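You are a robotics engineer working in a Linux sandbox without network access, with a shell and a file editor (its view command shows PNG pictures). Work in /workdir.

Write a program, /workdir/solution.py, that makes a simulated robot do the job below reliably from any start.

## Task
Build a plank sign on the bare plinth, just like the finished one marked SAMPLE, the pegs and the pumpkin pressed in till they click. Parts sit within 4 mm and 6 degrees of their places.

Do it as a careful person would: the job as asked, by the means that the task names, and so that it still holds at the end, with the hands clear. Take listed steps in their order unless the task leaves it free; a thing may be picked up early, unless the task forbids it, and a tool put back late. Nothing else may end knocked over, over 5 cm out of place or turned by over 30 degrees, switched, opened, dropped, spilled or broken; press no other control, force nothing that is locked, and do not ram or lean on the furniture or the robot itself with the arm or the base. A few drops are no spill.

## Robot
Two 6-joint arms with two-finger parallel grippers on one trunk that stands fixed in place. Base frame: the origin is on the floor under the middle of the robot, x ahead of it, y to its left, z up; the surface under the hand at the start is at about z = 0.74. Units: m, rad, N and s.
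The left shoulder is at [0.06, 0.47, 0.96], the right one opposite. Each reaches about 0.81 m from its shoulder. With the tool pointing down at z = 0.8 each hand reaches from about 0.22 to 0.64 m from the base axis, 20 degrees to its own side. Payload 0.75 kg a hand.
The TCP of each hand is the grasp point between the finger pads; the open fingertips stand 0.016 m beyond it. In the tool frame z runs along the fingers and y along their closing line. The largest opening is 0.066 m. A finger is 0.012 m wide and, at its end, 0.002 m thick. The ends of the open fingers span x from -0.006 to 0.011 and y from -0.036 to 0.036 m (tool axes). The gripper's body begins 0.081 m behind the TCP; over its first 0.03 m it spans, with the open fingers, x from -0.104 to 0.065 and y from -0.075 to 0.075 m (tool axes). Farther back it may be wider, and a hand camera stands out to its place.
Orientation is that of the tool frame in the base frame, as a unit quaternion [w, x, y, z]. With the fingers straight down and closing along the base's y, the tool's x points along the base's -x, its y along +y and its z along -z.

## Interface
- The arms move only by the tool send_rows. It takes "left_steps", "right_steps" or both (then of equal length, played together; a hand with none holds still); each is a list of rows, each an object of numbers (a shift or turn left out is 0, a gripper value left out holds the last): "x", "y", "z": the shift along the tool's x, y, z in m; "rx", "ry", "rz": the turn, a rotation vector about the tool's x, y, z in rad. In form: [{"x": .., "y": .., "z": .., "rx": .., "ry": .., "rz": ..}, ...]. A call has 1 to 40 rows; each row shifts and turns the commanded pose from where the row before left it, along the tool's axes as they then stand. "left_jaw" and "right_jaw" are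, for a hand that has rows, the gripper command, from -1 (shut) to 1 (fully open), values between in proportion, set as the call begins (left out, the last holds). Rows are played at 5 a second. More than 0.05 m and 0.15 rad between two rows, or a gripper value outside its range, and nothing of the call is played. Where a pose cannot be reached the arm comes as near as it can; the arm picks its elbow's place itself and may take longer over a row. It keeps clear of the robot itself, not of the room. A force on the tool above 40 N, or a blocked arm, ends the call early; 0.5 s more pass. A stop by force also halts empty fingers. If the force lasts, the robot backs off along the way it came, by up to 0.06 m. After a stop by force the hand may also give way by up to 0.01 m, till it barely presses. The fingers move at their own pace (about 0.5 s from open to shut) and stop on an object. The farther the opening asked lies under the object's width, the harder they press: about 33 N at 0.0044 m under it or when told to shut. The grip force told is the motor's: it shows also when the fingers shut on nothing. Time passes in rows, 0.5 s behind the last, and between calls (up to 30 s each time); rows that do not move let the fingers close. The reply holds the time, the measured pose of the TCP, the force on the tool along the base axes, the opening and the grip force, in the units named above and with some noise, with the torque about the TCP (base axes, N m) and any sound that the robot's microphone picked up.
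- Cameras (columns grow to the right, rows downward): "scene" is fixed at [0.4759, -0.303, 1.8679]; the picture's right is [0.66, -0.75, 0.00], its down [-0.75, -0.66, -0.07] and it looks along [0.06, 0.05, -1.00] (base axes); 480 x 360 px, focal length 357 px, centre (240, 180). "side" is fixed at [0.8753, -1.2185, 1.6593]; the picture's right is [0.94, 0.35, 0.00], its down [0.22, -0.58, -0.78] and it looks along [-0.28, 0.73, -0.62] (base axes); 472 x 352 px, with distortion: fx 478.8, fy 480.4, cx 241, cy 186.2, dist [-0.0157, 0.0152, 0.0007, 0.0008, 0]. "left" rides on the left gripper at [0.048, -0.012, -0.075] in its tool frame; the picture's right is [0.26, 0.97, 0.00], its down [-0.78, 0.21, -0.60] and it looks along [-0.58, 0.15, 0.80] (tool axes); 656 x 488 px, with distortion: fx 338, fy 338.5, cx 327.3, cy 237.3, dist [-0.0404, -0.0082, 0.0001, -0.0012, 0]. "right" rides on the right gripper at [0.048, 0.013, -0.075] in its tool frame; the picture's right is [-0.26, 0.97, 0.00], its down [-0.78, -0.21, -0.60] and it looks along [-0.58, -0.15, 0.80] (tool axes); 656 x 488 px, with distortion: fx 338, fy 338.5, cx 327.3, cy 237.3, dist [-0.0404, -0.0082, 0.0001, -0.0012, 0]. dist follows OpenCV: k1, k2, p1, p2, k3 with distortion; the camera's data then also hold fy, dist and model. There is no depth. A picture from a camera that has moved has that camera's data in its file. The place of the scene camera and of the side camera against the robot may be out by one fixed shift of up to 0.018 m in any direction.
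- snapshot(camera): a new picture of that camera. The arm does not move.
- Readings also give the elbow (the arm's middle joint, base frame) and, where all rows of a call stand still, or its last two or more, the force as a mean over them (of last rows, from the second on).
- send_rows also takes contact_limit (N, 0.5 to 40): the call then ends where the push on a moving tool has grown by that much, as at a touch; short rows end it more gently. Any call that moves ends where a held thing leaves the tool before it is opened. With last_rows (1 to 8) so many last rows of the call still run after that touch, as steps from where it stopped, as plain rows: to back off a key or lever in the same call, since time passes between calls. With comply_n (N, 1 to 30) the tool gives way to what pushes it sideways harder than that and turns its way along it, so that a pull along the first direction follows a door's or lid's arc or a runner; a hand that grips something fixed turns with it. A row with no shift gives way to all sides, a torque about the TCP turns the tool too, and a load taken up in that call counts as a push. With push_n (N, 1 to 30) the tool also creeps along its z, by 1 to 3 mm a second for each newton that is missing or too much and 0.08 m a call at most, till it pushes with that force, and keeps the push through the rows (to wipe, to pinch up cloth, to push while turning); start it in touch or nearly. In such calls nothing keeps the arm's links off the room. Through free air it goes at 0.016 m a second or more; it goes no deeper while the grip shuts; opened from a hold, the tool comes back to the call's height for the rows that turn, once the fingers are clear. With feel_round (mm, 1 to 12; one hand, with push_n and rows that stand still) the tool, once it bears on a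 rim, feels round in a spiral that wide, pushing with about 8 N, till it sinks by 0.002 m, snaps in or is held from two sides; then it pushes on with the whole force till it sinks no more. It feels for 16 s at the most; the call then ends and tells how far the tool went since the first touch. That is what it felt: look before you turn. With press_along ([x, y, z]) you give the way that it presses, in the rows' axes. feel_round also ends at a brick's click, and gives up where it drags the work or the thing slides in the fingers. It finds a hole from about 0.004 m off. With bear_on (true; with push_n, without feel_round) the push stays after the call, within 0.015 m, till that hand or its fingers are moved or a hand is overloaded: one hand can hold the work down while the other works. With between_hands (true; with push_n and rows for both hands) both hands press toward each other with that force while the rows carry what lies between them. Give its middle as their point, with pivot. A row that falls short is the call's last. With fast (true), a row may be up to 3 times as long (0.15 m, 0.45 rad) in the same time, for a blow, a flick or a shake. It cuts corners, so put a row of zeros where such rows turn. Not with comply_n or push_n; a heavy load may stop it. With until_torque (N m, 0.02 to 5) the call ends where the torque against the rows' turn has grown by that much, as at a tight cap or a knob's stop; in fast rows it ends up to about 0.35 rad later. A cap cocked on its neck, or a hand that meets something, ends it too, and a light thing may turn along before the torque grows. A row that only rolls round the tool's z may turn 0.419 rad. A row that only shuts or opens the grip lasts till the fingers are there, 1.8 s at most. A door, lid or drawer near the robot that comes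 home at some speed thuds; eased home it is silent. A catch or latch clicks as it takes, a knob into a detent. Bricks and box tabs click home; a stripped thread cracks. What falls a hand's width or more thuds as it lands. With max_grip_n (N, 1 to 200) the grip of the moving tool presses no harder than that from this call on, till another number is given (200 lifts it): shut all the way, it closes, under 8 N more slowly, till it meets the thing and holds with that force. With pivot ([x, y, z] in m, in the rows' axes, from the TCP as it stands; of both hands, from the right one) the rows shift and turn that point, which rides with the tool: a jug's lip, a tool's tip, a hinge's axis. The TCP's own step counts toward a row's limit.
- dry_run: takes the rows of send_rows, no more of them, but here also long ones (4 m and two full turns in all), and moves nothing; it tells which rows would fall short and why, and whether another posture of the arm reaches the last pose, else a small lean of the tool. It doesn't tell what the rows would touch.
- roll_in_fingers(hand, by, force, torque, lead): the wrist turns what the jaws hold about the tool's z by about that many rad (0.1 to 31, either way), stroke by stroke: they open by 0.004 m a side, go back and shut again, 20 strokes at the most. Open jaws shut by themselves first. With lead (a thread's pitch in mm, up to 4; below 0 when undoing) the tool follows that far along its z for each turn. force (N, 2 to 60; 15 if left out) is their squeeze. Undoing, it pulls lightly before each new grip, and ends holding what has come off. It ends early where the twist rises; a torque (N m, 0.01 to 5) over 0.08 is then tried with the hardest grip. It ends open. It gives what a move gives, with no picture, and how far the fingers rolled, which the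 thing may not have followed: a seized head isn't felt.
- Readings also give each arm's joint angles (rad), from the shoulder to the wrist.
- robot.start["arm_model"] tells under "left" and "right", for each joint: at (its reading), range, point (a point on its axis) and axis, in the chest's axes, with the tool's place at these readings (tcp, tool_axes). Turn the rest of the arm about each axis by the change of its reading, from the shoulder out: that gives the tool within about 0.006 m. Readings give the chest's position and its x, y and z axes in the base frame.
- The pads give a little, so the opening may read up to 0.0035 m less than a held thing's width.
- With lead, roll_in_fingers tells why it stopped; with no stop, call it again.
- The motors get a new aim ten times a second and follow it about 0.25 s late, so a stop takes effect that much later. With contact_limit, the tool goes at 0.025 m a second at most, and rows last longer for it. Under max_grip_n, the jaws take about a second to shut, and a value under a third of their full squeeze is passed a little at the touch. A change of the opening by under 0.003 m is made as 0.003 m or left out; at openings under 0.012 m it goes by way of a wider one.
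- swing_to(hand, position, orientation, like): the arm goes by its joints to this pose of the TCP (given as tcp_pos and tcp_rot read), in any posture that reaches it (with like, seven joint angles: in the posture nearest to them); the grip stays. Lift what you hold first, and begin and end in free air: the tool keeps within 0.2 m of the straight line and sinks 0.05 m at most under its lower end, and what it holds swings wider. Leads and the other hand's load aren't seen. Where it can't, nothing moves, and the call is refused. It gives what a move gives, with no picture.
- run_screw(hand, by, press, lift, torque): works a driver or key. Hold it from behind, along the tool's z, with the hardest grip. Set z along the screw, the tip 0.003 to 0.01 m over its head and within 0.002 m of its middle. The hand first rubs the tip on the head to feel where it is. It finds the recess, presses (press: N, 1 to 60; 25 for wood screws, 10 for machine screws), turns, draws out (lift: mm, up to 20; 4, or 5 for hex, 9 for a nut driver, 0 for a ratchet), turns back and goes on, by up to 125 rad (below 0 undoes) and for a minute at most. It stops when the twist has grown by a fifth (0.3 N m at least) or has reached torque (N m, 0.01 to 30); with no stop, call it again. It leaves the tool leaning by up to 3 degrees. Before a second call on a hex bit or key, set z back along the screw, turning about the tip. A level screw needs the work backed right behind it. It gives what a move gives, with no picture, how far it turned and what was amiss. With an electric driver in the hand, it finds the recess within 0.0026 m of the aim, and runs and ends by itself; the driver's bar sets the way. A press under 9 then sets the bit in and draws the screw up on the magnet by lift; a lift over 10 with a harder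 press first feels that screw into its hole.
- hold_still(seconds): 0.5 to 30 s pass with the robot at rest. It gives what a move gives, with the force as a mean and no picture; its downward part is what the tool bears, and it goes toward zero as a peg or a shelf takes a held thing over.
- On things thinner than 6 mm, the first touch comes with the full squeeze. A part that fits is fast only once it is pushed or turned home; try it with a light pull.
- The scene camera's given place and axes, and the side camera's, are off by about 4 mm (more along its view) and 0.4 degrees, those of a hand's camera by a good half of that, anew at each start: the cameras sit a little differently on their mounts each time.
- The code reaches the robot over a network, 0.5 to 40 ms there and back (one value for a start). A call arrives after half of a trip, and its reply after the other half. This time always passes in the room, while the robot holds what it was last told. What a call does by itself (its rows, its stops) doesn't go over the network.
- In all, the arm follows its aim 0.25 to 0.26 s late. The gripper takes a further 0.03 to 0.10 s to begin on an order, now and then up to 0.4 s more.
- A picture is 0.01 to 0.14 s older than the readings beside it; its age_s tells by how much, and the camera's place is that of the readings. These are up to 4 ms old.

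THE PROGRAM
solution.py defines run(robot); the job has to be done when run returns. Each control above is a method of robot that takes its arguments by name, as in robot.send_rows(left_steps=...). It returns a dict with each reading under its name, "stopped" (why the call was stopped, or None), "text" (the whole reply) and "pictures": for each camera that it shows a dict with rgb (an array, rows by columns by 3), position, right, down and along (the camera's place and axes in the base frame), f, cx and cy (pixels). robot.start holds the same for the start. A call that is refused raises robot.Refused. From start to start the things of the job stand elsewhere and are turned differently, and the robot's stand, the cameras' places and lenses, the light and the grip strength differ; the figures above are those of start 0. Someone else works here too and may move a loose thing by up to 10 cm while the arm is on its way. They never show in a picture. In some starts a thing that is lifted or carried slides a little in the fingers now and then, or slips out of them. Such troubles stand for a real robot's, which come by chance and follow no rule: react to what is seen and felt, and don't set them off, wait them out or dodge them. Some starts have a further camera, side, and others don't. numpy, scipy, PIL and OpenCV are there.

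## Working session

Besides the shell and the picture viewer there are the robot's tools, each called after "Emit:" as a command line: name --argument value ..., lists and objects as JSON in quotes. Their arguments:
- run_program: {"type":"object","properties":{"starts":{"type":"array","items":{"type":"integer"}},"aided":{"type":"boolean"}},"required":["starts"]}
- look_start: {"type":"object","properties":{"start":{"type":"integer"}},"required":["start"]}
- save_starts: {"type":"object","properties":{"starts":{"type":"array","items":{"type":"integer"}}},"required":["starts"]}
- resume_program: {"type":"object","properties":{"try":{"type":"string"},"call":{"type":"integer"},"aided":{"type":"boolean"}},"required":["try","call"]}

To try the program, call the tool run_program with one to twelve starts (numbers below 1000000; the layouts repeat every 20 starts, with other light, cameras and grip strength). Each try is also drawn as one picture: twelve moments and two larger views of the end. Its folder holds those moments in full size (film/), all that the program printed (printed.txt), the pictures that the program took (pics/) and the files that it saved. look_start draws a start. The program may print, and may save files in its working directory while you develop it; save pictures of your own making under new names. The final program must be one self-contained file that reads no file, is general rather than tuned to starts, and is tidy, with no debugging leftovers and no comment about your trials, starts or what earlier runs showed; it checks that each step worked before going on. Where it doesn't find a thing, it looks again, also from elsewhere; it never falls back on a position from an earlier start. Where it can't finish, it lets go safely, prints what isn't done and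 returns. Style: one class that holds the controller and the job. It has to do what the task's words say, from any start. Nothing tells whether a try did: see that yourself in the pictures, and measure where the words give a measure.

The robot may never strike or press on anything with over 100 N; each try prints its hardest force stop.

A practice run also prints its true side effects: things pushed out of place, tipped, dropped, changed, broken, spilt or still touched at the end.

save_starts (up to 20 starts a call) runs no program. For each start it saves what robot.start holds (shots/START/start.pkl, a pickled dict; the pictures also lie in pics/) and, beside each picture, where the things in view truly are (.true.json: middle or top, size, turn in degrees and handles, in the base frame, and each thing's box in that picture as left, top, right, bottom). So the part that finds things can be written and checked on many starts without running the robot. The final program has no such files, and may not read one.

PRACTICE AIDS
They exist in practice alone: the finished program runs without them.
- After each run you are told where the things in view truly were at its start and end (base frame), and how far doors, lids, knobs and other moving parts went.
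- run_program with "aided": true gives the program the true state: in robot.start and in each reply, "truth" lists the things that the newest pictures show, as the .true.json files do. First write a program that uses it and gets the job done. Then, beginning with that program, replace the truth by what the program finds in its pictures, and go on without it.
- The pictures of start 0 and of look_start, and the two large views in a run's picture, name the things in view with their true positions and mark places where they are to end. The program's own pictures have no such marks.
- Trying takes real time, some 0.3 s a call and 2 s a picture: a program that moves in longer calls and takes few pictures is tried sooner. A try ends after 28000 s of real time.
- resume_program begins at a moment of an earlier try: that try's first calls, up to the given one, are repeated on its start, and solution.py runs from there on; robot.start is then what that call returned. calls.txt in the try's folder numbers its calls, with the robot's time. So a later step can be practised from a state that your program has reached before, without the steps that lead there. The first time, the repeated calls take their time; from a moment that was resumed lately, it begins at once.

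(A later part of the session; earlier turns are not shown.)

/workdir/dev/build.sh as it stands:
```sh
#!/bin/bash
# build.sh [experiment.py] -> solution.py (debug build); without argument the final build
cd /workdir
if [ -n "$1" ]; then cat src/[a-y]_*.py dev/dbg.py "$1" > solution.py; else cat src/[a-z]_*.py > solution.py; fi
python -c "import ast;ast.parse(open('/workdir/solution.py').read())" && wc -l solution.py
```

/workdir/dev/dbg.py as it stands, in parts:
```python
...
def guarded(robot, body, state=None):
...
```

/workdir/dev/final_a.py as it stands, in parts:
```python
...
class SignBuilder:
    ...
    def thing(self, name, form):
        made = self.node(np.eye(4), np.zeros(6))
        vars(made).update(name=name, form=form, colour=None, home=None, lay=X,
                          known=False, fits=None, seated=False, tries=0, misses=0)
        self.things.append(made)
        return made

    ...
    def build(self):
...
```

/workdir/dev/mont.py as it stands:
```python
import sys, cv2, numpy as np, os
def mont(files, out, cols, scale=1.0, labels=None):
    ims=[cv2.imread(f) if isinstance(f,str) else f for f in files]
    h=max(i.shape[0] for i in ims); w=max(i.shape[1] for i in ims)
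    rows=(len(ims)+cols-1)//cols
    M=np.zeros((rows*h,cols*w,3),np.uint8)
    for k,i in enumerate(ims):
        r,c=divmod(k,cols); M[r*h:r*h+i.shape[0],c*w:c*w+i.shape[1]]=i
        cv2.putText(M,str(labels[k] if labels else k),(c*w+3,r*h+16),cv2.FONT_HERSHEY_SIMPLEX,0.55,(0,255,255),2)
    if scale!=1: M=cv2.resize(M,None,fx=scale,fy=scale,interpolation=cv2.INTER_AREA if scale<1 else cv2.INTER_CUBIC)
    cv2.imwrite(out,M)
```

Emit:
run_program --starts '[200,202,205,207,208,209,211,212,215,216,218,221]'

```text
start 200: the program ran to its end; ended at 1148 s after 410 calls; force stops 0; side effects: none; picture: runs/056_start200/film.png
truly, at the start (base frame, m): bare sign plinth middle [0.633, -0.251, 0.753], turned 167.0 degrees; grooved post middle [0.547, -0.42, 0.856], turned 178.0 degrees; grooved post middle [0.544, -0.51, 0.856], turned -92.0 degrees; green plank middle [0.445, 0.119, 0.764], turned -116.0 degrees; orange plank middle [0.538, 0.073, 0.764], turned -116.0 degrees; white plank middle [0.352, 0.165, 0.764], turned -116.0 degrees; red plank middle [0.492, 0.096, 0.764], turned -116.0 degrees; yellow plank middle [0.398, 0.142, 0.764], turned -116.0 degrees; sign cap rail middle [0.423, -0.215, 0.748], turned 103.0 degrees; cream pumpkin peg middle [0.335, -0.114, 0.754], turned 62.0 degrees; cream pumpkin peg middle [0.445, -0.678, 0.754], turned -60.0 degrees; orange wooden pumpkin middle [0.371, -0.27, 0.758], turned -170.0 degrees; plank rack middle [0.445, 0.119, 0.746], turned -116.0 degrees; post and peg rack middle [0.496, -0.464, 0.758], turned -92.0 degrees
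truly, at the end (base frame, m): bare sign plinth middle [0.35, -0.032, 0.753], turned 151.0 degrees; grooved post middle [0.252, -0.003, 0.846], turned -29.0 degrees; grooved post middle [0.427, -0.1, 0.846], turned 151.0 degrees; green plank middle [0.339, -0.051, 0.784], turned 151.0 degrees; orange plank middle [0.339, -0.051, 0.82], turned 151.0 degrees; white plank middle [0.339, -0.052, 0.856], turned 151.0 degrees; red plank middle [0.339, -0.052, 0.892], turned 151.0 degrees; yellow plank middle [0.339, -0.052, 0.928], turned 151.0 degrees; sign cap rail middle [0.34, -0.051, 0.955], turned 151.0 degrees; cream pumpkin peg middle [0.248, -0.001, 0.962], turned -152.0 degrees; cream pumpkin peg middle [0.43, -0.102, 0.962], turned 164.0 degrees; orange wooden pumpkin middle [0.288, 0.032, 0.777], turned -35.0 degrees; post and peg rack middle [0.496, -0.464, 0.758], turned -92.0 degrees
The sign is built.

start 202: the program ran to its end; ended at 1184 s after 437 calls; force stops 0; side effects: none; picture: runs/056_start202/film.png
truly, at the start (base frame, m): bare sign plinth middle [0.637, 0.091, 0.753], turned -5.0 degrees; grooved post middle [0.606, -0.154, 0.856], turned 157.0 degrees; grooved post middle [0.572, -0.237, 0.856], turned -113.0 degrees; green plank middle [0.506, 0.375, 0.764], turned -77.0 degrees; orange plank middle [0.607, 0.398, 0.764], turned -77.0 degrees; white plank middle [0.404, 0.353, 0.764], turned -77.0 degrees; red plank middle [0.557, 0.387, 0.764], turned -77.0 degrees; yellow plank middle [0.455, 0.364, 0.764], turned -77.0 degrees; sign cap rail middle [0.32, 0.077, 0.748], turned 27.0 degrees; cream pumpkin peg middle [0.363, -0.111, 0.754], turned -135.0 degrees; cream pumpkin peg middle [0.31, -0.261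, 0.754], turned 20.0 degrees; orange wooden pumpkin middle [0.256, 0.051, 0.778], turned 159.0 degrees; plank rack middle [0.506, 0.375, 0.746], turned -77.0 degrees; post and peg rack middle [0.543, -0.176, 0.758], turned -113.0 degrees; finished sample sign middle [0.759, 0.39, 0.867], turned -78.0 degrees
truly, at the end (base frame, m): bare sign plinth middle [0.36, 0.038, 0.753], turned 22.0 degrees; grooved post middle [0.444, 0.097, 0.846], turned -157.0 degrees; grooved post middle [0.259, 0.021, 0.846], turned 22.0 degrees; green plank middle [0.351, 0.058, 0.784], turned 22.0 degrees; orange plank middle [0.351, 0.059, 0.82], turned 22.0 degrees; white plank middle [0.352, 0.058, 0.856], turned 22.0 degrees; red plank middle [0.352, 0.058, 0.892], turned 22.0 degrees; yellow plank middle [0.352, 0.059, 0.928], turned 22.0 degrees; sign cap rail middle [0.351, 0.058, 0.955], turned -158.0 degrees; cream pumpkin peg middle [0.255, 0.019, 0.962], turned -37.0 degrees; cream pumpkin peg middle [0.448, 0.098, 0.962], turned -103.0 degrees; orange wooden pumpkin middle [0.448, 0.047, 0.777], turned -179.0 degrees
The sign is built.

start 205: the program ran to its end; ended at 1027 s after 367 calls; force stops 0; side effects: none; picture: runs/056_start205/film.png
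truly, at the start (base frame, m): bare sign plinth middle [0.414, 0.009, 0.753], turned 178.0 degrees; grooved post middle [0.519, -0.326, 0.856], turned 169.0 degrees; grooved post middle [0.502, -0.414, 0.856], turned -101.0 degrees; green plank middle [0.497, 0.218, 0.764], turned -89.0 degrees; orange plank middle [0.601, 0.22, 0.764], turned -89.0 degrees; white plank middle [0.393, 0.215, 0.764], turned -89.0 degrees; red plank middle [0.549, 0.219, 0.764], turned -89.0 degrees; yellow plank middle [0.445, 0.217, 0.764], turned -89.0 degrees; sign cap rail middle [0.625, -0.156, 0.748], turned -88.0 degrees; cream pumpkin peg middle [0.402, -0.139, 0.754], turned 124.0 degrees; cream pumpkin peg middle [0.392, -0.279, 0.775], turned -63.0 degrees; orange wooden pumpkin middle [0.559, -0.111, 0.762], turned -80.0 degrees; post and peg rack middle [0.461, -0.361, 0.758], turned -101.0 degrees; plank rack middle [0.497, 0.218, 0.746], turned -89.0 degrees
truly, at the end (base frame, m): bare sign plinth middle [0.292, 0.058, 0.753], turned 100.0 degrees; grooved post middle [0.288, -0.045, 0.846], turned 100.0 degrees; grooved post middle [0.253, 0.152, 0.846], turned -80.0 degrees; green plank middle [0.271, 0.053, 0.784], turned 100.0 degrees; orange plank middle [0.27, 0.054, 0.82], turned 100.0 degrees; white plank middle [0.27, 0.054, 0.856], turned 100.0 degrees; red plank middle [0.27, 0.054, 0.892], turned 100.0 degrees; yellow plank middle [0.27, 0.053, 0.928], turned 100.0 degrees; sign cap rail middle [0.269, 0.053, 0.955], turned -80.0 degrees; cream pumpkin peg middle [0.288, -0.048, 0.962], turned -36.0 degrees; cream pumpkin peg middle [0.252, 0.156, 0.962], turned -152.0 degrees; orange wooden pumpkin middle [0.303, 0.146, 0.777], turned 102.0 degrees
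The sign is built.

start 207: the program ran to its end; ended at 1263 s after 480 calls; force stops 0; side effects: none; picture: runs/056_start207/film.png
truly, at the start (base frame, m): bare sign plinth middle [0.465, 0.094, 0.753], turned 0.0 degrees; grooved post middle [0.397, -0.252, 0.856], turned -158.0 degrees; grooved post middle [0.431, -0.336, 0.856], turned -68.0 degrees; green plank middle [0.456, 0.31, 0.764], turned -77.0 degrees; orange plank middle [0.558, 0.333, 0.764], turned -77.0 degrees; white plank middle [0.355, 0.288, 0.764], turned -77.0 degrees; red plank middle [0.507, 0.322, 0.764], turned -77.0 degrees; yellow plank middle [0.406, 0.299, 0.764], turned -77.0 degrees; sign cap rail middle [0.3, -0.066, 0.748], turned 140.0 degrees; cream pumpkin peg middle [0.59, -0.124, 0.754], turned 167.0 degrees; cream pumpkin peg middle [0.487, -0.09, 0.754], turned 167.0 degrees; orange wooden pumpkin middle [0.68, -0.07, 0.762], turned -65.0 degrees; plank rack middle [0.456, 0.31, 0.746], turned -77.0 degrees; post and peg rack middle [0.368, -0.313, 0.758], turned -68.0 degrees; finished sample sign middle [0.814, 0.288, 0.867], turned -48.0 degrees
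truly, at the end (base frame, m): bare sign plinth middle [0.366, 0.038, 0.753], turned 1.0 degrees; grooved post middle [0.336, -0.206, 0.786], turned 37.0 degrees; grooved post middle [0.465, 0.063, 0.846], turned -178.0 degrees; green plank middle [0.456, 0.31, 0.764], turned -77.0 degrees; orange plank middle [0.558, 0.333, 0.764], turned -77.0 degrees; white plank middle [0.355, 0.288, 0.764], turned -77.0 degrees; red plank middle [0.507, 0.322, 0.764], turned -77.0 degrees; yellow plank middle [0.406, 0.299, 0.764], turned -77.0 degrees; sign cap rail middle [0.581, 0.537, 0.748], turned 180.0 degrees; cream pumpkin peg middle [0.59, -0.124, 0.754], turned 167.0 degrees; cream pumpkin peg middle [0.487, -0.09, 0.754], turned 167.0 degrees; orange wooden pumpkin middle [0.68, -0.07, 0.762], turned -65.0 degrees
Not set in: post, plank, plank, plank, plank, plank, rail, peg, peg, pumpkin (a post's groove can't be made out).

start 208: the program ran to its end; ended at 2495 s after 857 calls; force stops 0; side effects: none; picture: runs/056_start208/film.png
truly, at the start (base frame, m): bare sign plinth middle [0.581, -0.012, 0.753], turned -67.0 degrees; grooved post middle [0.535, -0.305, 0.856], turned 180.0 degrees; grooved post middle [0.535, -0.395, 0.856], turned -90.0 degrees; green plank middle [0.477, 0.277, 0.764], turned -96.0 degrees; orange plank middle [0.581, 0.267, 0.764], turned -96.0 degrees; white plank middle [0.374, 0.287, 0.764], turned -96.0 degrees; red plank middle [0.529, 0.272, 0.764], turned -96.0 degrees; yellow plank middle [0.425, 0.282, 0.764], turned -96.0 degrees; sign cap rail middle [0.31, -0.058, 0.748], turned 72.0 degrees; cream pumpkin peg middle [0.717, -0.224, 0.754], turned 39.0 degrees; cream pumpkin peg middle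 [0.514, -0.508, 0.754], turned -39.0 degrees; orange wooden pumpkin middle [0.321, -0.212, 0.762], turned 179.0 degrees; plank rack middle [0.477, 0.277, 0.746], turned -96.0 degrees; post and peg rack middle [0.485, -0.35, 0.758], turned -90.0 degrees; finished sample sign middle [0.82, 0.186, 0.867], turned -78.0 degrees
truly, at the end (base frame, m): bare sign plinth middle [0.363, 0.012, 0.753], turned 2.0 degrees; grooved post middle [0.347, 0.034, 0.779], turned -53.0 degrees; grooved post middle [0.462, 0.038, 0.846], turned -178.0 degrees; green plank middle [0.477, 0.277, 0.764], turned -96.0 degrees; orange plank middle [0.581, 0.267, 0.764], turned -96.0 degrees; white plank middle [0.374, 0.287, 0.764], turned -96.0 degrees; red plank middle [0.529, 0.272, 0.764], turned -96.0 degrees; yellow plank middle [0.425, 0.282, 0.764], turned -96.0 degrees; sign cap rail middle [0.428, 0.477, 0.748], turned 0.0 degrees; cream pumpkin peg middle [0.717, -0.224, 0.754], turned 39.0 degrees; cream pumpkin peg middle [0.514, -0.508, 0.754], turned -39.0 degrees; orange wooden pumpkin middle [0.449, -0.01, 0.777], turned -136.0 degrees
Not set in: post, plank, plank, plank, plank, plank, rail, peg, peg (the post is not where it should be).

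start 209: the program ran to its end; ended at 1048 s after 383 calls; force stops 0; side effects: none; picture: runs/056_start209/film.png
truly, at the start (base frame, m): bare sign plinth middle [0.627, -0.101, 0.753], turned 91.0 degrees; grooved post middle [0.617, -0.313, 0.856], turned 178.0 degrees; grooved post middle [0.614, -0.403, 0.856], turned -92.0 degrees; green plank middle [0.539, 0.232, 0.764], turned -76.0 degrees; orange plank middle [0.64, 0.258, 0.764], turned -76.0 degrees; white plank middle [0.439, 0.207, 0.764], turned -76.0 degrees; red plank middle [0.59, 0.245, 0.764], turned -76.0 degrees; yellow plank middle [0.489, 0.22, 0.764], turned -76.0 degrees; sign cap rail middle [0.295, -0.19, 0.748], turned 74.0 degrees; cream pumpkin peg middle [0.389, -0.153, 0.754], turned -166.0 degrees; cream pumpkin peg middle [0.5, -0.458, 0.774], turned -56.0 degrees; orange wooden pumpkin middle [0.5, -0.207, 0.762], turned 48.0 degrees; plank rack middle [0.539, 0.232, 0.746], turned -76.0 degrees
truly, at the end (base frame, m): bare sign plinth middle [0.381, -0.024, 0.753], turned -10.0 degrees; grooved post middle [0.483, -0.02, 0.846], turned 170.0 degrees; grooved post middle [0.286, 0.014, 0.846], turned -10.0 degrees; green plank middle [0.384, -0.003, 0.784], turned -10.0 degrees; orange plank middle [0.384, -0.003, 0.82], turned -10.0 degrees; white plank middle [0.385, -0.004, 0.856], turned -10.0 degrees; red plank middle [0.385, -0.003, 0.892], turned -10.0 degrees; yellow plank middle [0.384, -0.003, 0.928], turned -10.0 degrees; sign cap rail middle [0.385, -0.004, 0.955], turned 170.0 degrees; cream pumpkin peg middle [0.487, -0.021, 0.962], turned -130.0 degrees; cream pumpkin peg middle [0.282, 0.015, 0.962], turned 79.0 degrees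; orange wooden pumpkin middle [0.461, -0.064, 0.777], turned -117.0 degrees
The sign is built.

start 211: the program ran to its end; ended at 1186 s after 426 calls; force stops 0; side effects: none; picture: runs/056_start211/film.png
truly, at the start (base frame, m): bare sign plinth middle [0.493, -0.1, 0.753], turned 87.0 degrees; grooved post middle [0.616, -0.395, 0.856], turned -178.0 degrees; grooved post middle [0.62, -0.485, 0.856], turned -88.0 degrees; green plank middle [0.563, 0.179, 0.764], turned -98.0 degrees; orange plank middle [0.666, 0.164, 0.764], turned -98.0 degrees; white plank middle [0.46, 0.194, 0.764], turned -98.0 degrees; red plank middle [0.614, 0.171, 0.764], turned -98.0 degrees; yellow plank middle [0.511, 0.186, 0.764], turned -98.0 degrees; sign cap rail middle [0.34, 0.15, 0.748], turned 90.0 degrees; cream pumpkin peg middle [0.655, -0.181, 0.754], turned -57.0 degrees; cream pumpkin peg middle [0.404, -0.313, 0.754], turned -82.0 degrees; orange wooden pumpkin middle [0.377, -0.235, 0.762], turned -33.0 degrees; plank rack middle [0.563, 0.179, 0.746], turned -98.0 degrees
truly, at the end (base frame, m): bare sign plinth middle [0.288, 0.033, 0.753], turned 84.0 degrees; grooved post middle [0.275, 0.135, 0.846], turned -95.0 degrees; grooved post middle [0.256, -0.064, 0.846], turned 85.0 degrees; green plank middle [0.267, 0.036, 0.784], turned 85.0 degrees; orange plank middle [0.266, 0.036, 0.82], turned 84.0 degrees; white plank middle [0.266, 0.035, 0.856], turned 85.0 degrees; red plank middle [0.266, 0.035, 0.892], turned 84.0 degrees; yellow plank middle [0.266, 0.035, 0.928], turned 85.0 degrees; sign cap rail middle [0.265, 0.036, 0.955], turned 85.0 degrees; cream pumpkin peg middle [0.276, 0.139, 0.962], turned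 -140.0 degrees; cream pumpkin peg middle [0.256, -0.068, 0.962], turned -141.0 degrees; orange wooden pumpkin middle [0.322, 0.115, 0.777], turned -93.0 degrees
The sign is built.

start 212: the program ran to its end; ended at 1144 s after 413 calls; force stops 0; side effects: none; picture: runs/056_start212/film.png
truly, at the start (base frame, m): bare sign plinth middle [0.687, -0.16, 0.753], turned 158.0 degrees; grooved post middle [0.49, -0.431, 0.856], turned -179.0 degrees; grooved post middle [0.492, -0.521, 0.856], turned -89.0 degrees; green plank middle [0.444, 0.085, 0.764], turned -92.0 degrees; orange plank middle [0.547, 0.082, 0.764], turned -92.0 degrees; white plank middle [0.34, 0.088, 0.764], turned -92.0 degrees; red plank middle [0.495, 0.083, 0.764], turned -92.0 degrees; yellow plank middle [0.392, 0.086, 0.764], turned -92.0 degrees; sign cap rail middle [0.444, -0.185, 0.748], turned -92.0 degrees; cream pumpkin peg middle [0.355, -0.204, 0.754], turned 71.0 degrees; cream pumpkin peg middle [0.683, -0.442, 0.754], turned 62.0 degrees; orange wooden pumpkin middle [0.55, -0.371, 0.762], turned -42.0 degrees; plank rack middle [0.444, 0.085, 0.746], turned -92.0 degrees; post and peg rack middle [0.441, -0.477, 0.758], turned -89.0 degrees; finished sample sign middle [0.737, 0.164, 0.867], turned -80.0 degrees
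truly, at the end (base frame, m): bare sign plinth middle [0.389, -0.133, 0.753], turned 166.0 degrees; grooved post middle [0.286, -0.13, 0.846], turned -14.0 degrees; grooved post middle [0.48, -0.179, 0.846], turned 166.0 degrees; green plank middle [0.382, -0.154, 0.784], turned 166.0 degrees; orange plank middle [0.383, -0.154, 0.82], turned 165.0 degrees; white plank middle [0.384, -0.154, 0.856], turned 165.0 degrees; red plank middle [0.383, -0.154, 0.892], turned 165.0 degrees; yellow plank middle [0.383, -0.154, 0.928], turned 165.0 degrees; sign cap rail middle [0.384, -0.154, 0.955], turned 165.0 degrees; cream pumpkin peg middle [0.282, -0.129, 0.962], turned 106.0 degrees; cream pumpkin peg middle [0.484, -0.18, 0.962], turned 154.0 degrees; orange wooden pumpkin middle [0.313, -0.087, 0.777], turned -92.0 degrees; post and peg rack middle [0.441, -0.477, 0.758], turned -89.0 degrees
The sign is built.

start 215: the program ran to its end; ended at 990 s after 361 calls; force stops 0; side effects: none; picture: runs/056_start215/film.png
truly, at the start (base frame, m): bare sign plinth middle [0.586, -0.192, 0.753], turned -4.0 degrees; grooved post middle [0.489, -0.469, 0.856], turned -179.0 degrees; grooved post middle [0.491, -0.559, 0.856], turned -89.0 degrees; green plank middle [0.449, 0.098, 0.764], turned -77.0 degrees; orange plank middle [0.55, 0.121, 0.764], turned -77.0 degrees; white plank middle [0.347, 0.075, 0.764], turned -77.0 degrees; red plank middle [0.5, 0.11, 0.764], turned -77.0 degrees; yellow plank middle [0.398, 0.087, 0.764], turned -77.0 degrees; sign cap rail middle [0.38, -0.333, 0.748], turned 165.0 degrees; cream pumpkin peg middle [0.352, -0.192, 0.754], turned 135.0 degrees; cream pumpkin peg middle [0.62, -0.45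, 0.754], turned -33.0 degrees; orange wooden pumpkin middle [0.545, -0.317, 0.762], turned 29.0 degrees; plank rack middle [0.449, 0.098, 0.746], turned -77.0 degrees; post and peg rack middle [0.44, -0.516, 0.758], turned -89.0 degrees
truly, at the end (base frame, m): bare sign plinth middle [0.338, -0.144, 0.753], turned -45.0 degrees; grooved post middle [0.284, -0.057, 0.846], turned -45.0 degrees; grooved post middle [0.424, -0.2, 0.846], turned 135.0 degrees; green plank middle [0.355, -0.129, 0.784], turned -46.0 degrees; orange plank middle [0.354, -0.128, 0.82], turned -45.0 degrees; white plank middle [0.354, -0.128, 0.856], turned -46.0 degrees; red plank middle [0.354, -0.128, 0.892], turned -45.0 degrees; yellow plank middle [0.354, -0.128, 0.928], turned -45.0 degrees; sign cap rail middle [0.354, -0.128, 0.955], turned -46.0 degrees; cream pumpkin peg middle [0.281, -0.054, 0.962], turned 134.0 degrees; cream pumpkin peg middle [0.427, -0.202, 0.962], turned -69.0 degrees; orange wooden pumpkin middle [0.38, -0.223, 0.777], turned -42.0 degrees; post and peg rack middle [0.44, -0.516, 0.758], turned -89.0 degrees
The sign is built.

start 216: the program ran to its end; ended at 1175 s after 426 calls; force stops 0; side effects: none; picture: runs/056_start216/film.png
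truly, at the start (base frame, m): bare sign plinth middle [0.369, 0.279, 0.753], turned 84.0 degrees; grooved post middle [0.527, -0.227, 0.856], turned 172.0 degrees; grooved post middle [0.515, -0.316, 0.856], turned -98.0 degrees; green plank middle [0.625, 0.364, 0.764], turned -100.0 degrees; orange plank middle [0.727, 0.345, 0.764], turned -100.0 degrees; white plank middle [0.522, 0.383, 0.764], turned -100.0 degrees; red plank middle [0.676, 0.354, 0.764], turned -100.0 degrees; yellow plank middle [0.573, 0.373, 0.764], turned -100.0 degrees; sign cap rail middle [0.526, 0.045, 0.748], turned 172.0 degrees; cream pumpkin peg middle [0.249, -0.212, 0.754], turned -140.0 degrees; cream pumpkin peg middle [0.704, -0.137, 0.754], turned 6.0 degrees; orange wooden pumpkin middle [0.595, -0.058, 0.762], turned -174.0 degrees; plank rack middle [0.625, 0.364, 0.746], turned -100.0 degrees; post and peg rack middle [0.472, -0.265, 0.758], turned -98.0 degrees
truly, at the end (base frame, m): bare sign plinth middle [0.311, 0.077, 0.753], turned 92.0 degrees; grooved post middle [0.285, 0.176, 0.846], turned -88.0 degrees; grooved post middle [0.293, -0.025, 0.846], turned 92.0 degrees; green plank middle [0.289, 0.076, 0.784], turned 92.0 degrees; orange plank middle [0.289, 0.075, 0.82], turned 92.0 degrees; white plank middle [0.289, 0.076, 0.856], turned 92.0 degrees; red plank middle [0.289, 0.075, 0.892], turned 92.0 degrees; yellow plank middle [0.29, 0.075, 0.928], turned 92.0 degrees; sign cap rail middle [0.289, 0.075, 0.955], turned 92.0 degrees; cream pumpkin peg middle [0.293, -0.028, 0.962], turned -99.0 degrees; cream pumpkin peg middle [0.285, 0.18, 0.962], turned 27.0 degrees; orange wooden pumpkin middle [0.334, 0.163, 0.777], turned 32.0 degrees
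The sign is built.

start 218: the program ran to its end; ended at 1242 s after 445 calls; force stops 0; side effects: none; picture: runs/056_start218/film.png
truly, at the start (base frame, m): bare sign plinth middle [0.402, -0.121, 0.753], turned -17.0 degrees; grooved post middle [0.563, -0.457, 0.856], turned -159.0 degrees; grooved post middle [0.594, -0.542, 0.856], turned -69.0 degrees; green plank middle [0.56, 0.138, 0.764], turned -113.0 degrees; orange plank middle [0.655, 0.097, 0.764], turned -113.0 degrees; white plank middle [0.464, 0.179, 0.764], turned -113.0 degrees; red plank middle [0.608, 0.117, 0.764], turned -113.0 degrees; yellow plank middle [0.512, 0.158, 0.764], turned -113.0 degrees; sign cap rail middle [0.329, -0.398, 0.748], turned 77.0 degrees; cream pumpkin peg middle [0.668, -0.219, 0.754], turned -110.0 degrees; cream pumpkin peg middle [0.466, -0.253, 0.754], turned 25.0 degrees; orange wooden pumpkin middle [0.679, -0.57, 0.762], turned 16.0 degrees; plank rack middle [0.56, 0.138, 0.746], turned -113.0 degrees
truly, at the end (base frame, m): bare sign plinth middle [0.305, 0.034, 0.753], turned 88.0 degrees; grooved post middle [0.286, 0.135, 0.846], turned -92.0 degrees; grooved post middle [0.279, -0.065, 0.846], turned 88.0 degrees; green plank middle [0.283, 0.035, 0.784], turned 88.0 degrees; orange plank middle [0.282, 0.035, 0.82], turned 88.0 degrees; white plank middle [0.282, 0.035, 0.856], turned 88.0 degrees; red plank middle [0.282, 0.035, 0.892], turned 88.0 degrees; yellow plank middle [0.282, 0.035, 0.928], turned 88.0 degrees; sign cap rail middle [0.283, 0.035, 0.955], turned -92.0 degrees; cream pumpkin peg middle [0.279, -0.068, 0.962], turned -177.0 degrees; cream pumpkin peg middle [0.286, 0.139, 0.962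], turned -141.0 degrees; orange wooden pumpkin middle [0.334, 0.118, 0.777], turned -55.0 degrees; post and peg rack middle [0.532, -0.517, 0.758], turned -69.0 degrees
The sign is built.

start 221: the program ran to its end; ended at 1148 s after 425 calls; force stops 0; side effects: none; picture: runs/056_start221/film.png
truly, at the start (base frame, m): bare sign plinth middle [0.584, -0.041, 0.753], turned -1.0 degrees; grooved post middle [0.421, -0.238, 0.856], turned -172.0 degrees; grooved post middle [0.434, -0.327, 0.856], turned -82.0 degrees; green plank middle [0.475, 0.261, 0.764], turned -88.0 degrees; orange plank middle [0.579, 0.265, 0.764], turned -88.0 degrees; white plank middle [0.371, 0.256, 0.764], turned -88.0 degrees; red plank middle [0.527, 0.263, 0.764], turned -88.0 degrees; yellow plank middle [0.423, 0.259, 0.764], turned -88.0 degrees; sign cap rail middle [0.364, 0.004, 0.748], turned -72.0 degrees; cream pumpkin peg middle [0.539, -0.467, 0.754], turned -149.0 degrees; cream pumpkin peg middle [0.305, -0.369, 0.774], turned 99.0 degrees; orange wooden pumpkin middle [0.271, -0.313, 0.762], turned -38.0 degrees; plank rack middle [0.475, 0.261, 0.746], turned -88.0 degrees; post and peg rack middle [0.378, -0.289, 0.758], turned -82.0 degrees
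truly, at the end (base frame, m): bare sign plinth middle [0.352, 0.017, 0.753], turned -1.0 degrees; grooved post middle [0.253, 0.04, 0.846], turned -1.0 degrees; grooved post middle [0.453, 0.037, 0.846], turned 179.0 degrees; green plank middle [0.352, 0.038, 0.784], turned -1.0 degrees; orange plank middle [0.352, 0.039, 0.82], turned -1.0 degrees; white plank middle [0.352, 0.038, 0.856], turned -1.0 degrees; red plank middle [0.353, 0.038, 0.892], turned -1.0 degrees; yellow plank middle [0.352, 0.038, 0.928], turned -1.0 degrees; sign cap rail middle [0.354, 0.038, 0.955], turned -1.0 degrees; cream pumpkin peg middle [0.457, 0.037, 0.962], turned -49.0 degrees; cream pumpkin peg middle [0.249, 0.04, 0.962], turned -46.0 degrees; orange wooden pumpkin middle [0.437, -0.01, 0.777], turned 157.0 degrees
The sign is built.
```

View /workdir/runs/056_start207/film.png

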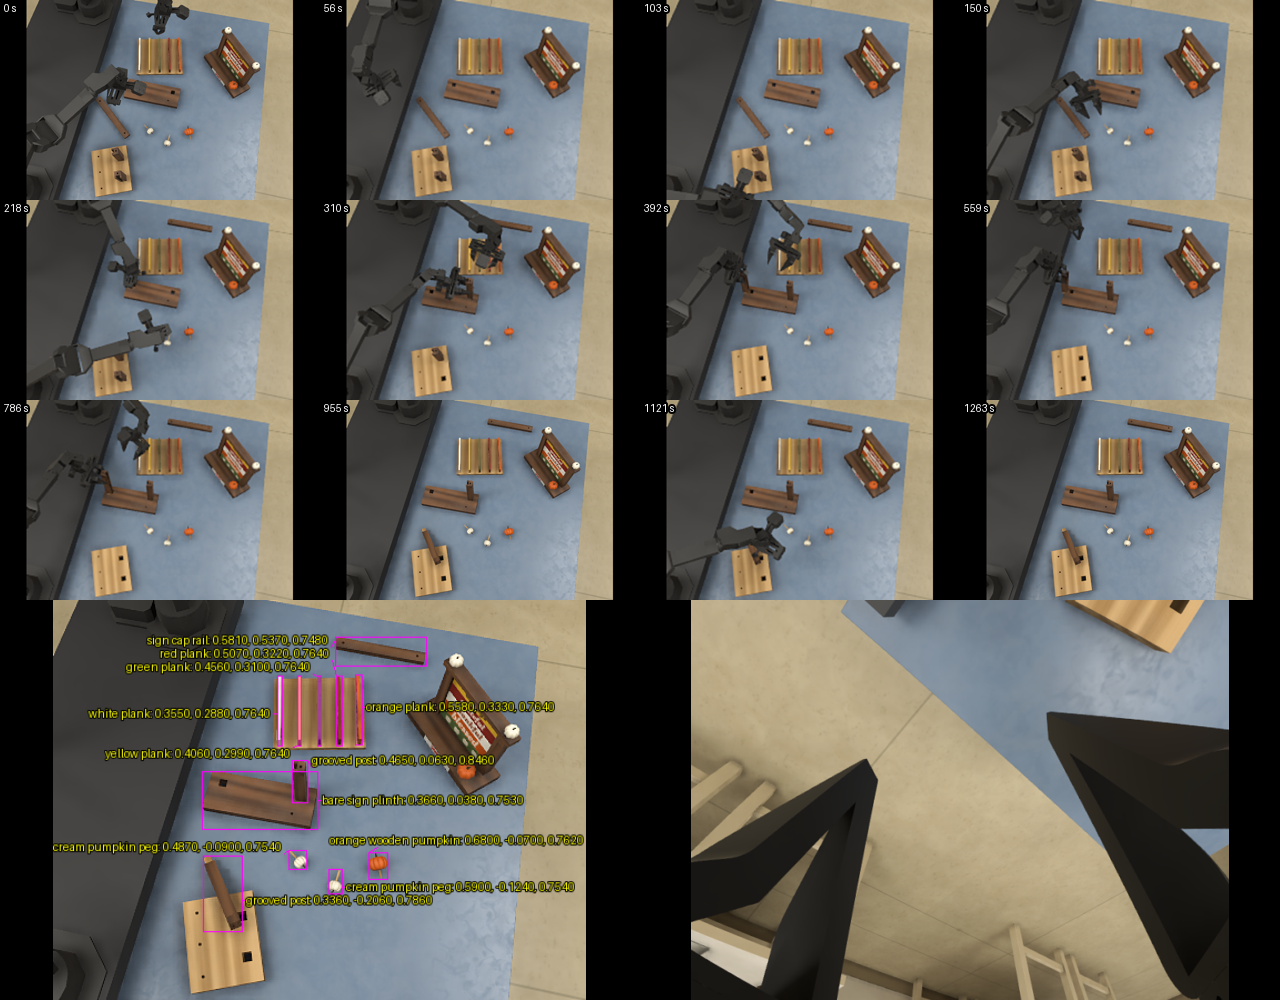

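```bash
cd /workdir; ls runs/056_start207 | head; ls runs/056_start207/pics | wc -l; head -c 1500 runs/056_start207/calls.txt; cat dev/m.py
```

```text
calls.txt
film
film.png
pics
printed.txt
solution.py
352
1 3.4 s send_rows
2 9.1 s send_rows
3 9.9 s swing_to
4 10.7 s swing_to
5 10.7 s snapshot
6 29.0 s send_rows
7 29.1 s snapshot
8 39.3 s send_rows
9 42.2 s send_rows
10 42.3 s snapshot
11 49.3 s send_rows
12 49.3 s snapshot
13 56.3 s send_rows
14 56.3 s snapshot
15 62.6 s send_rows
16 62.6 s snapshot
17 69.3 s send_rows
18 69.3 s snapshot
19 76.2 s send_rows
20 76.3 s snapshot
21 82.9 s send_rows
22 86.0 s send_rows
23 86.0 s snapshot
24 95.6 s send_rows
25 96.6 s send_rows
26 96.6 s snapshot
27 102.8 s send_rows
28 102.9 s snapshot
29 108.8 s send_rows
30 108.8 s snapshot
31 114.6 s send_rows
32 114.7 s snapshot
33 122.2 s send_rows
34 122.2 s snapshot
35 127.7 s send_rows
36 127.7 s snapshot
37 131.1 s send_rows
38 131.2 s snapshot
39 139.9 s send_rows
40 139.9 s snapshot
41 143.7 s send_rows
42 143.7 s snapshot
43 149.8 s send_rows
44 149.8 s snapshot
45 154.3 s send_rows
46 154.4 s snapshot
47 166.9 s send_rows
48 167.0 s snapshot
49 168.5 s send_rows
50 169.7 s send_rows
51 172.4 s send_rows
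52 175.2 s send_rows
53 176.3 s send_rows
54 178.7 s send_rows
55 185.7 s send_rows
56 187.9 s send_rows
57 190.8 s send_rows
58 192.4 s send_rows
59 193.5 s send_rows
60 195.8 s send_rows
61 204.3 s send_rows
62 205.5 s send_rows
63 205.5 s snapshot
64 206.8 s send_rows
65 208.0 s send_rows
66 211.1 s send_rows
67 213.8 s send_rows
68 216.6 s send_rows
69 217.7 s send_rows
70 221.9 s send_rows
71 223.0 s send_rows
72 225.4 s send_rows
73 229.3 s send_rows
74 230.4 s send_rows
75 230.4import sys,glob
from mont import mont
run=glob.glob(f'/workdir/runs/{sys.argv[1]}*')[0]; cols=int(sys.argv[2]); sc=float(sys.argv[3])
fs=[]
for a in sys.argv[4:]:
    if '-' in a:
        lo,hi=map(int,a.split('-')); fs+=[f for f in sorted(glob.glob(run+'/v*.jpg')) if lo<=int(f.split('/')[-1][1:].split('_')[0])<=hi]
    else: fs+=sorted(glob.glob(run+'/v%03d*.jpg'%int(a)))
mont(fs,'/workdir/dev/a.png',cols,sc,[f.split('/')[-1][:-4] for f in fs])
```

```bash
cd /workdir; ls runs/056_start207/pics | grep png | sed -n 40,130p | tr '\n' ' '; echo; awk '$2>340 && $2<470' runs/056_start207/calls.txt | tr '\n' ';'; cat dev/mont.py
```

```text
163_left.png 165_left.png 168_left.png 171_left.png 174_left.png 177_left.png 180_left.png 183_left.png 186_left.png 189_left.png 191_left.png 194_left.png 197_left.png 200_left.png 203_left.png 206_left.png 209_left.png 214_left.png 216_left.png 218_left.png 224_left.png 227_left.png 230_left.png 233_left.png 235_left.png 238_left.png 240_left.png 245_left.png 251_left.png 254_left.png 257_left.png 260_left.png 262_left.png 264_left.png 267_left.png 270_left.png 273_left.png 276_left.png 279_left.png 282_left.png 284_left.png 287_left.png 289_left.png 292_left.png 295_left.png 298_left.png 301_left.png 304_left.png 308_left.png 314_left.png 317_left.png 320_left.png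 323_left.png 325_left.png 327_left.png 330_left.png 335_left.png 337_left.png 342_left.png 346_left.png 349_left.png 352_left.png 355_left.png 357_left.png 359_left.png 362_left.png 365_left.png 369_left.png 372_left.png 375_left.png 377_left.png 379_left.png 381_left.png 384_left.png 387_left.png 390_left.png 394_left.png 397_left.png 410_right.png 412_right.png 414_right.png 416_right.png 418_right.png 420_right.png 422_scene.png 424_right.png 426_right.png 428_right.png 430_left.png 432_left.png 434_left.png 
113 340.2 s send_rows;114 342.5 s send_rows;115 349.6 s send_rows;116 351.7 s send_rows;117 364.7 s send_rows;118 364.7 s snapshot;119 367.3 s send_rows;120 369.6 s send_rows;121 371.6 s send_rows;122 373.1 s send_rows;123 373.2 s snapshot;124 375.4 s send_rows;125 377.0 s send_rows;126 377.0 s snapshot;127 379.1 s send_rows;128 380.6 s send_rows;129 380.6 s snapshot;130 383.1 s send_rows;131 384.6 s send_rows;132 384.6 s snapshot;133 386.5 s send_rows;134 392.3 s snapshot;135 403.2 s send_rows;136 403.3 s snapshot;137 414.0 s send_rows;138 414.0 s snapshot;139 416.7 s send_rows;140 418.3 s send_rows;141 418.3 s snapshot;142 420.6 s send_rows;143 422.2 s send_rows;144 422.2 s snapshot;145 424.3 s send_rows;146 425.9 s send_rows;147 425.9 s snapshot;148 428.0 s send_rows;149 429.5 s send_rows;150 429.5 s snapshot;151 431.9 s send_rows;152 433.4 s send_rows;153 433.5 s snapshot;154 436.2 s send_rows;155 441.8 s snapshot;156 455.4 s send_rows;157 455.5 s snapshot;158 468.9 s send_rows;159 468.9 s snapshot;import sys, cv2, numpy as np, os
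def mont(files, out, cols, scale=1.0, labels=None):
    ims=[cv2.imread(f) if isinstance(f,str) else f for f in files]
    h=max(i.shape[0] for i in ims); w=max(i.shape[1] for i in ims)
    rows=(len(ims)+cols-1)//cols
    M=np.zeros((rows*h,cols*w,3),np.uint8)
    for k,i in enumerate(ims):
        r,c=divmod(k,cols); M[r*h:r*h+i.shape[0],c*w:c*w+i.shape[1]]=i
        cv2.putText(M,str(labels[k] if labels else k),(c*w+3,r*h+16),cv2.FONT_HERSHEY_SIMPLEX,0.55,(0,255,255),2)
    if scale!=1: M=cv2.resize(M,None,fx=scale,fy=scale,interpolation=cv2.INTER_AREA if scale<1 else cv2.INTER_CUBIC)
    cv2.imwrite(out,M)
```

```bash
cd /workdir/dev; cat > p.py <<'EOF'
import sys,glob
from mont import mont
run=glob.glob(f'/workdir/runs/{sys.argv[1]}*')[0]; cols=int(sys.argv[2]); sc=float(sys.argv[3])
fs=[]
for a in sys.argv[4:]:
    lo,hi=map(int,a.split('-')) if '-' in a else (int(a),int(a))
    fs+=[f for f in sorted(glob.glob(run+'/pics/*.png')) if lo<=int(f.split('/')[-1].split('_')[0])<=hi]
mont(fs,'/workdir/dev/a.png',cols,sc,[f.split('/')[-1][:-4] for f in fs])
EOF
python p.py 056_start207 3 0.75 118 123 132 134 136 138 141 153 157
```

```text
(no output)
```

View /workdir/dev/a.png

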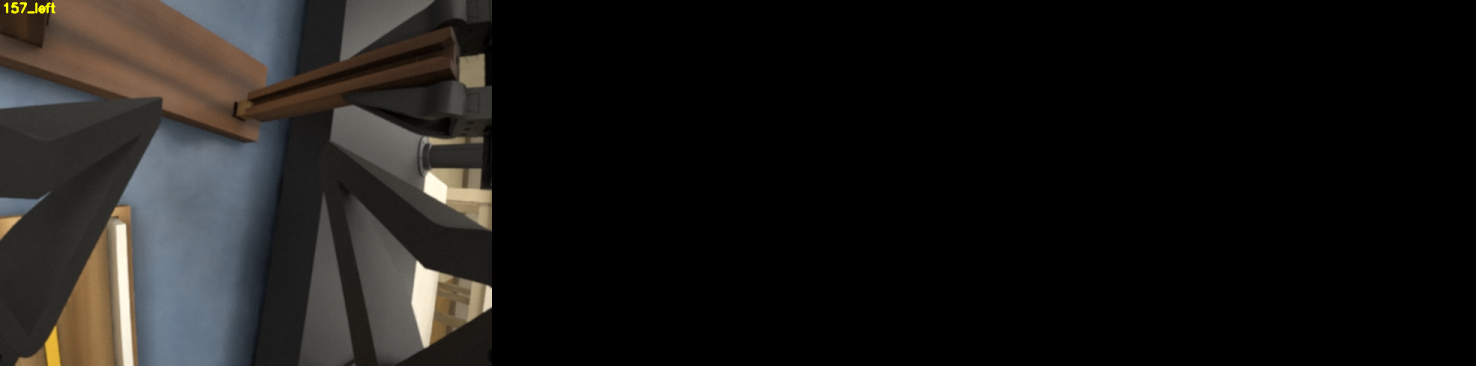

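```bash
cd /workdir; cat > dev/x9.py <<'EOF'

FILM = False
class Stop(BaseException): pass
class Short(Debug):
    def mount(self, thing):
        if thing.name == 'plank' or thing.name == 'post' and thing.tries >= 2: raise Stop
        super().mount(thing)
def run(robot):
    global Debug
    Debug = Short
    def body(b):
        try: b.build()
        except Stop: pass
    guarded(robot, body)
EOF
bash dev/build.sh dev/x9.py; cd dev; python p.py 056_start207 4 0.55 157 159 163 165 168 171 174 177 180 183 186 189
```

```text
2621 solution.py
```

Emit:
run_program --starts '[207,208]' --aided true

```text
start 207: the program ran to its end; ended at 457 s after 152 calls; force stops 0; side effects: none; picture: runs/057_start207/film.png
truly, at the start (base frame, m): bare sign plinth middle [0.465, 0.094, 0.753], turned 0.0 degrees; grooved post middle [0.397, -0.252, 0.856], turned -158.0 degrees; grooved post middle [0.431, -0.336, 0.856], turned -68.0 degrees; green plank middle [0.456, 0.31, 0.764], turned -77.0 degrees; orange plank middle [0.558, 0.333, 0.764], turned -77.0 degrees; white plank middle [0.355, 0.288, 0.764], turned -77.0 degrees; red plank middle [0.507, 0.322, 0.764], turned -77.0 degrees; yellow plank middle [0.406, 0.299, 0.764], turned -77.0 degrees; sign cap rail middle [0.3, -0.066, 0.748], turned 140.0 degrees; cream pumpkin peg middle [0.59, -0.124, 0.754], turned 167.0 degrees; cream pumpkin peg middle [0.487, -0.09, 0.754], turned 167.0 degrees; orange wooden pumpkin middle [0.68, -0.07, 0.762], turned -65.0 degrees; plank rack middle [0.456, 0.31, 0.746], turned -77.0 degrees; post and peg rack middle [0.368, -0.313, 0.758], turned -68.0 degrees; finished sample sign middle [0.814, 0.288, 0.867], turned -48.0 degrees
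truly, at the end (base frame, m): bare sign plinth middle [0.365, 0.039, 0.753], turned 2.0 degrees; grooved post middle [0.265, 0.057, 0.846], turned 1.0 degrees; grooved post middle [0.464, 0.064, 0.846], turned -178.0 degrees; green plank middle [0.456, 0.31, 0.764], turned -77.0 degrees; orange plank middle [0.558, 0.333, 0.764], turned -77.0 degrees; white plank middle [0.355, 0.288, 0.764], turned -77.0 degrees; red plank middle [0.507, 0.322, 0.764], turned -77.0 degrees; yellow plank middle [0.406, 0.299, 0.764], turned -77.0 degrees; sign cap rail middle [0.576, 0.537, 0.748], turned 180.0 degrees; cream pumpkin peg middle [0.59, -0.124, 0.754], turned 167.0 degrees; cream pumpkin peg middle [0.487, -0.09, 0.754], turned 167.0 degrees; orange wooden pumpkin middle [0.74, -0.015, 0.765], turned 49.0 degrees; post and peg rack middle [0.368, -0.313, 0.758], turned -68.0 degrees
['76:the pumpkin is not where it should be', "82:the pumpkin can't be moved to a better place", '139:the grasp missed the pumpkin', '145:the pumpkin is not where it should be', "152:the pumpkin can't be moved to a better place"]
calls 152 sim 457 real 535 cpu 86

start 208: the program ran to its end; ended at 509 s after 178 calls; force stops 0; side effects: none; picture: runs/057_start208/film.png
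truly, at the start (base frame, m): bare sign plinth middle [0.581, -0.012, 0.753], turned -67.0 degrees; grooved post middle [0.535, -0.305, 0.856], turned 180.0 degrees; grooved post middle [0.535, -0.395, 0.856], turned -90.0 degrees; green plank middle [0.477, 0.277, 0.764], turned -96.0 degrees; orange plank middle [0.581, 0.267, 0.764], turned -96.0 degrees; white plank middle [0.374, 0.287, 0.764], turned -96.0 degrees; red plank middle [0.529, 0.272, 0.764], turned -96.0 degrees; yellow plank middle [0.425, 0.282, 0.764], turned -96.0 degrees; sign cap rail middle [0.31, -0.058, 0.748], turned 72.0 degrees; cream pumpkin peg middle [0.717, -0.224, 0.754], turned 39.0 degrees; cream pumpkin peg middle [0.514, -0.508, 0.754], turned -39.0 degrees; orange wooden pumpkin middle [0.321, -0.212, 0.762], turned 179.0 degrees; plank rack middle [0.477, 0.277, 0.746], turned -96.0 degrees; post and peg rack middle [0.485, -0.35, 0.758], turned -90.0 degrees; finished sample sign middle [0.82, 0.186, 0.867], turned -78.0 degrees
truly, at the end (base frame, m): bare sign plinth middle [0.355, 0.009, 0.753], turned 2.0 degrees; grooved post middle [0.254, 0.028, 0.846], turned 2.0 degrees; grooved post middle [0.454, 0.034, 0.846], turned -178.0 degrees; green plank middle [0.477, 0.277, 0.764], turned -96.0 degrees; orange plank middle [0.581, 0.267, 0.764], turned -96.0 degrees; white plank middle [0.374, 0.287, 0.764], turned -96.0 degrees; red plank middle [0.529, 0.272, 0.764], turned -96.0 degrees; yellow plank middle [0.425, 0.282, 0.764], turned -96.0 degrees; sign cap rail middle [0.427, 0.48, 0.748], turned 0.0 degrees; cream pumpkin peg middle [0.717, -0.224, 0.754], turned 39.0 degrees; cream pumpkin peg middle [0.514, -0.508, 0.754], turned -39.0 degrees; orange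 wooden pumpkin middle [0.44, -0.015, 0.777], turned -126.0 degrees; plank rack middle [0.477, 0.277, 0.746], turned -96.0 degrees
[]
calls 178 sim 509 real 581 cpu 75
```

View /workdir/dev/a.png

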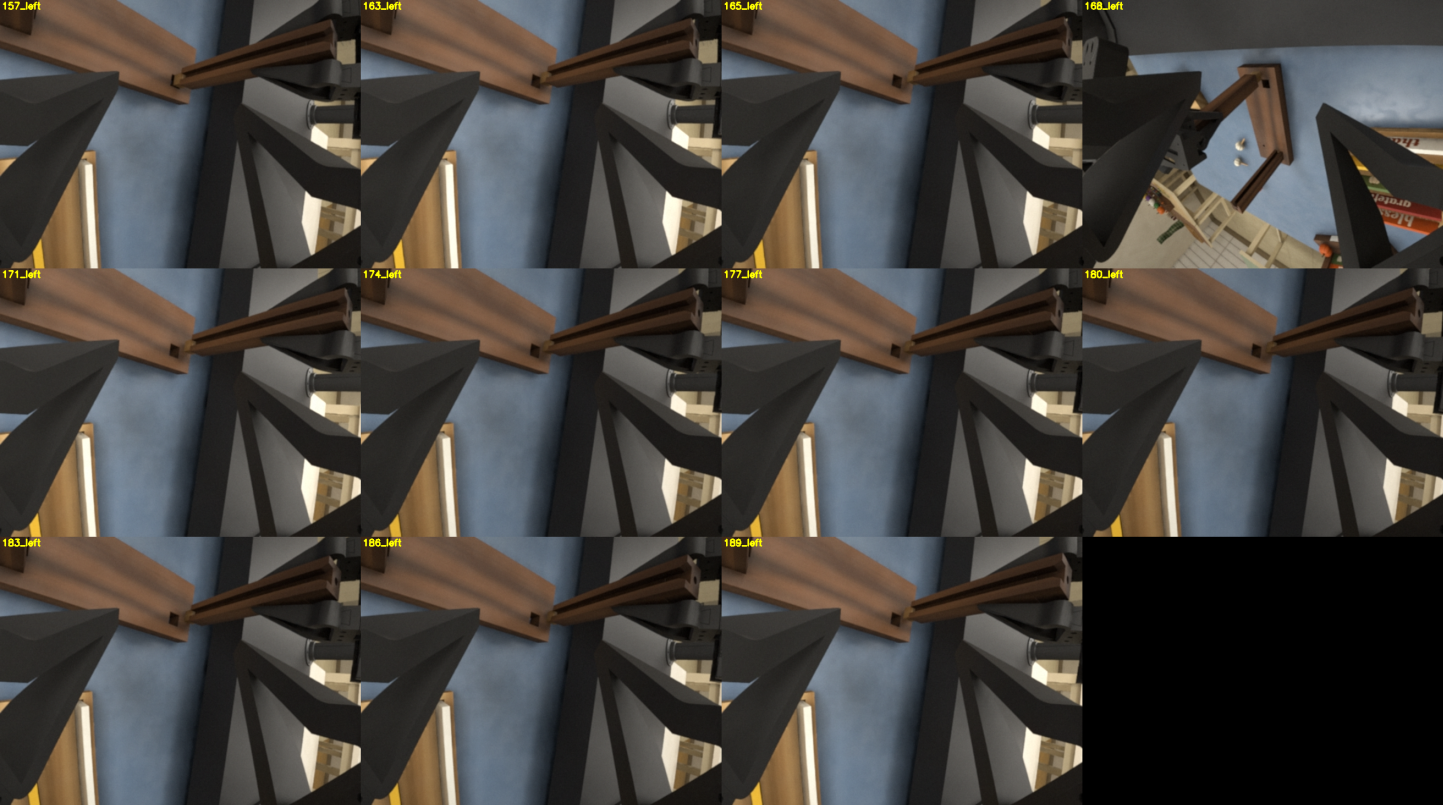

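```bash
cd /workdir/dev; cat ../runs/056_start207/pics/163_left.json | head -c 900; echo; ls ../runs/056_start208/pics | grep png | head -30 | tr '\n' ' '; ls ../runs/056_start207/pics | grep png | head -45 | tr '\n' ' '; python p.py 056_start207 2 1.1 157 165 168 189
```

```text
{"position": [0.4237, 0.1522, 0.9903], "right": [-0.8078, -0.1444, 0.5715], "down": [-0.1352, 0.9891, 0.0588], "along": [-0.5738, -0.0299, -0.8185], "f": 338.0, "cx": 327.3, "cy": 237.3, "fy": 338.5, "dist": [-0.0404, -0.0082, 0.0001, -0.0012, 0], "model": "radial", "age_s": 0.097}
000_left.png 000_right.png 000_scene.png 000_side.png 006_scene.png 009_left.png 011_left.png 015_left.png 018_left.png 021_left.png 023_left.png 026_left.png 031_right.png 036_right.png 041_right.png 044_right.png 046_right.png 049_right.png 051_right.png 054_right.png 057_right.png 059_right.png 062_right.png 064_right.png 067_left.png 085_left.png 099_left.png 101_left.png 114_left.png 118_right.png 000_left.png 000_right.png 000_scene.png 000_side.png 006_scene.png 009_left.png 013_left.png 016_left.png 019_left.png 022_left.png 025_left.png 028_left.png 032_right.png 036_right.png 039_right.png 042_right.png 045_right.png 048_right.png 050_right.png 053_right.png 056_right.png 058_right.png 061_right.png 063_right.png 066_left.png 084_left.png 099_left.png 103_scene.png 105_right.png 107_right.png 110_right.png 122_left.png 128_left.png 133_left.png 137_right.png 148_left.png 154_left.png 157_left.png 160_left.png 163_left.png 165_left.png 168_left.png 171_left.png 174_left.png 177_left.png 
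```

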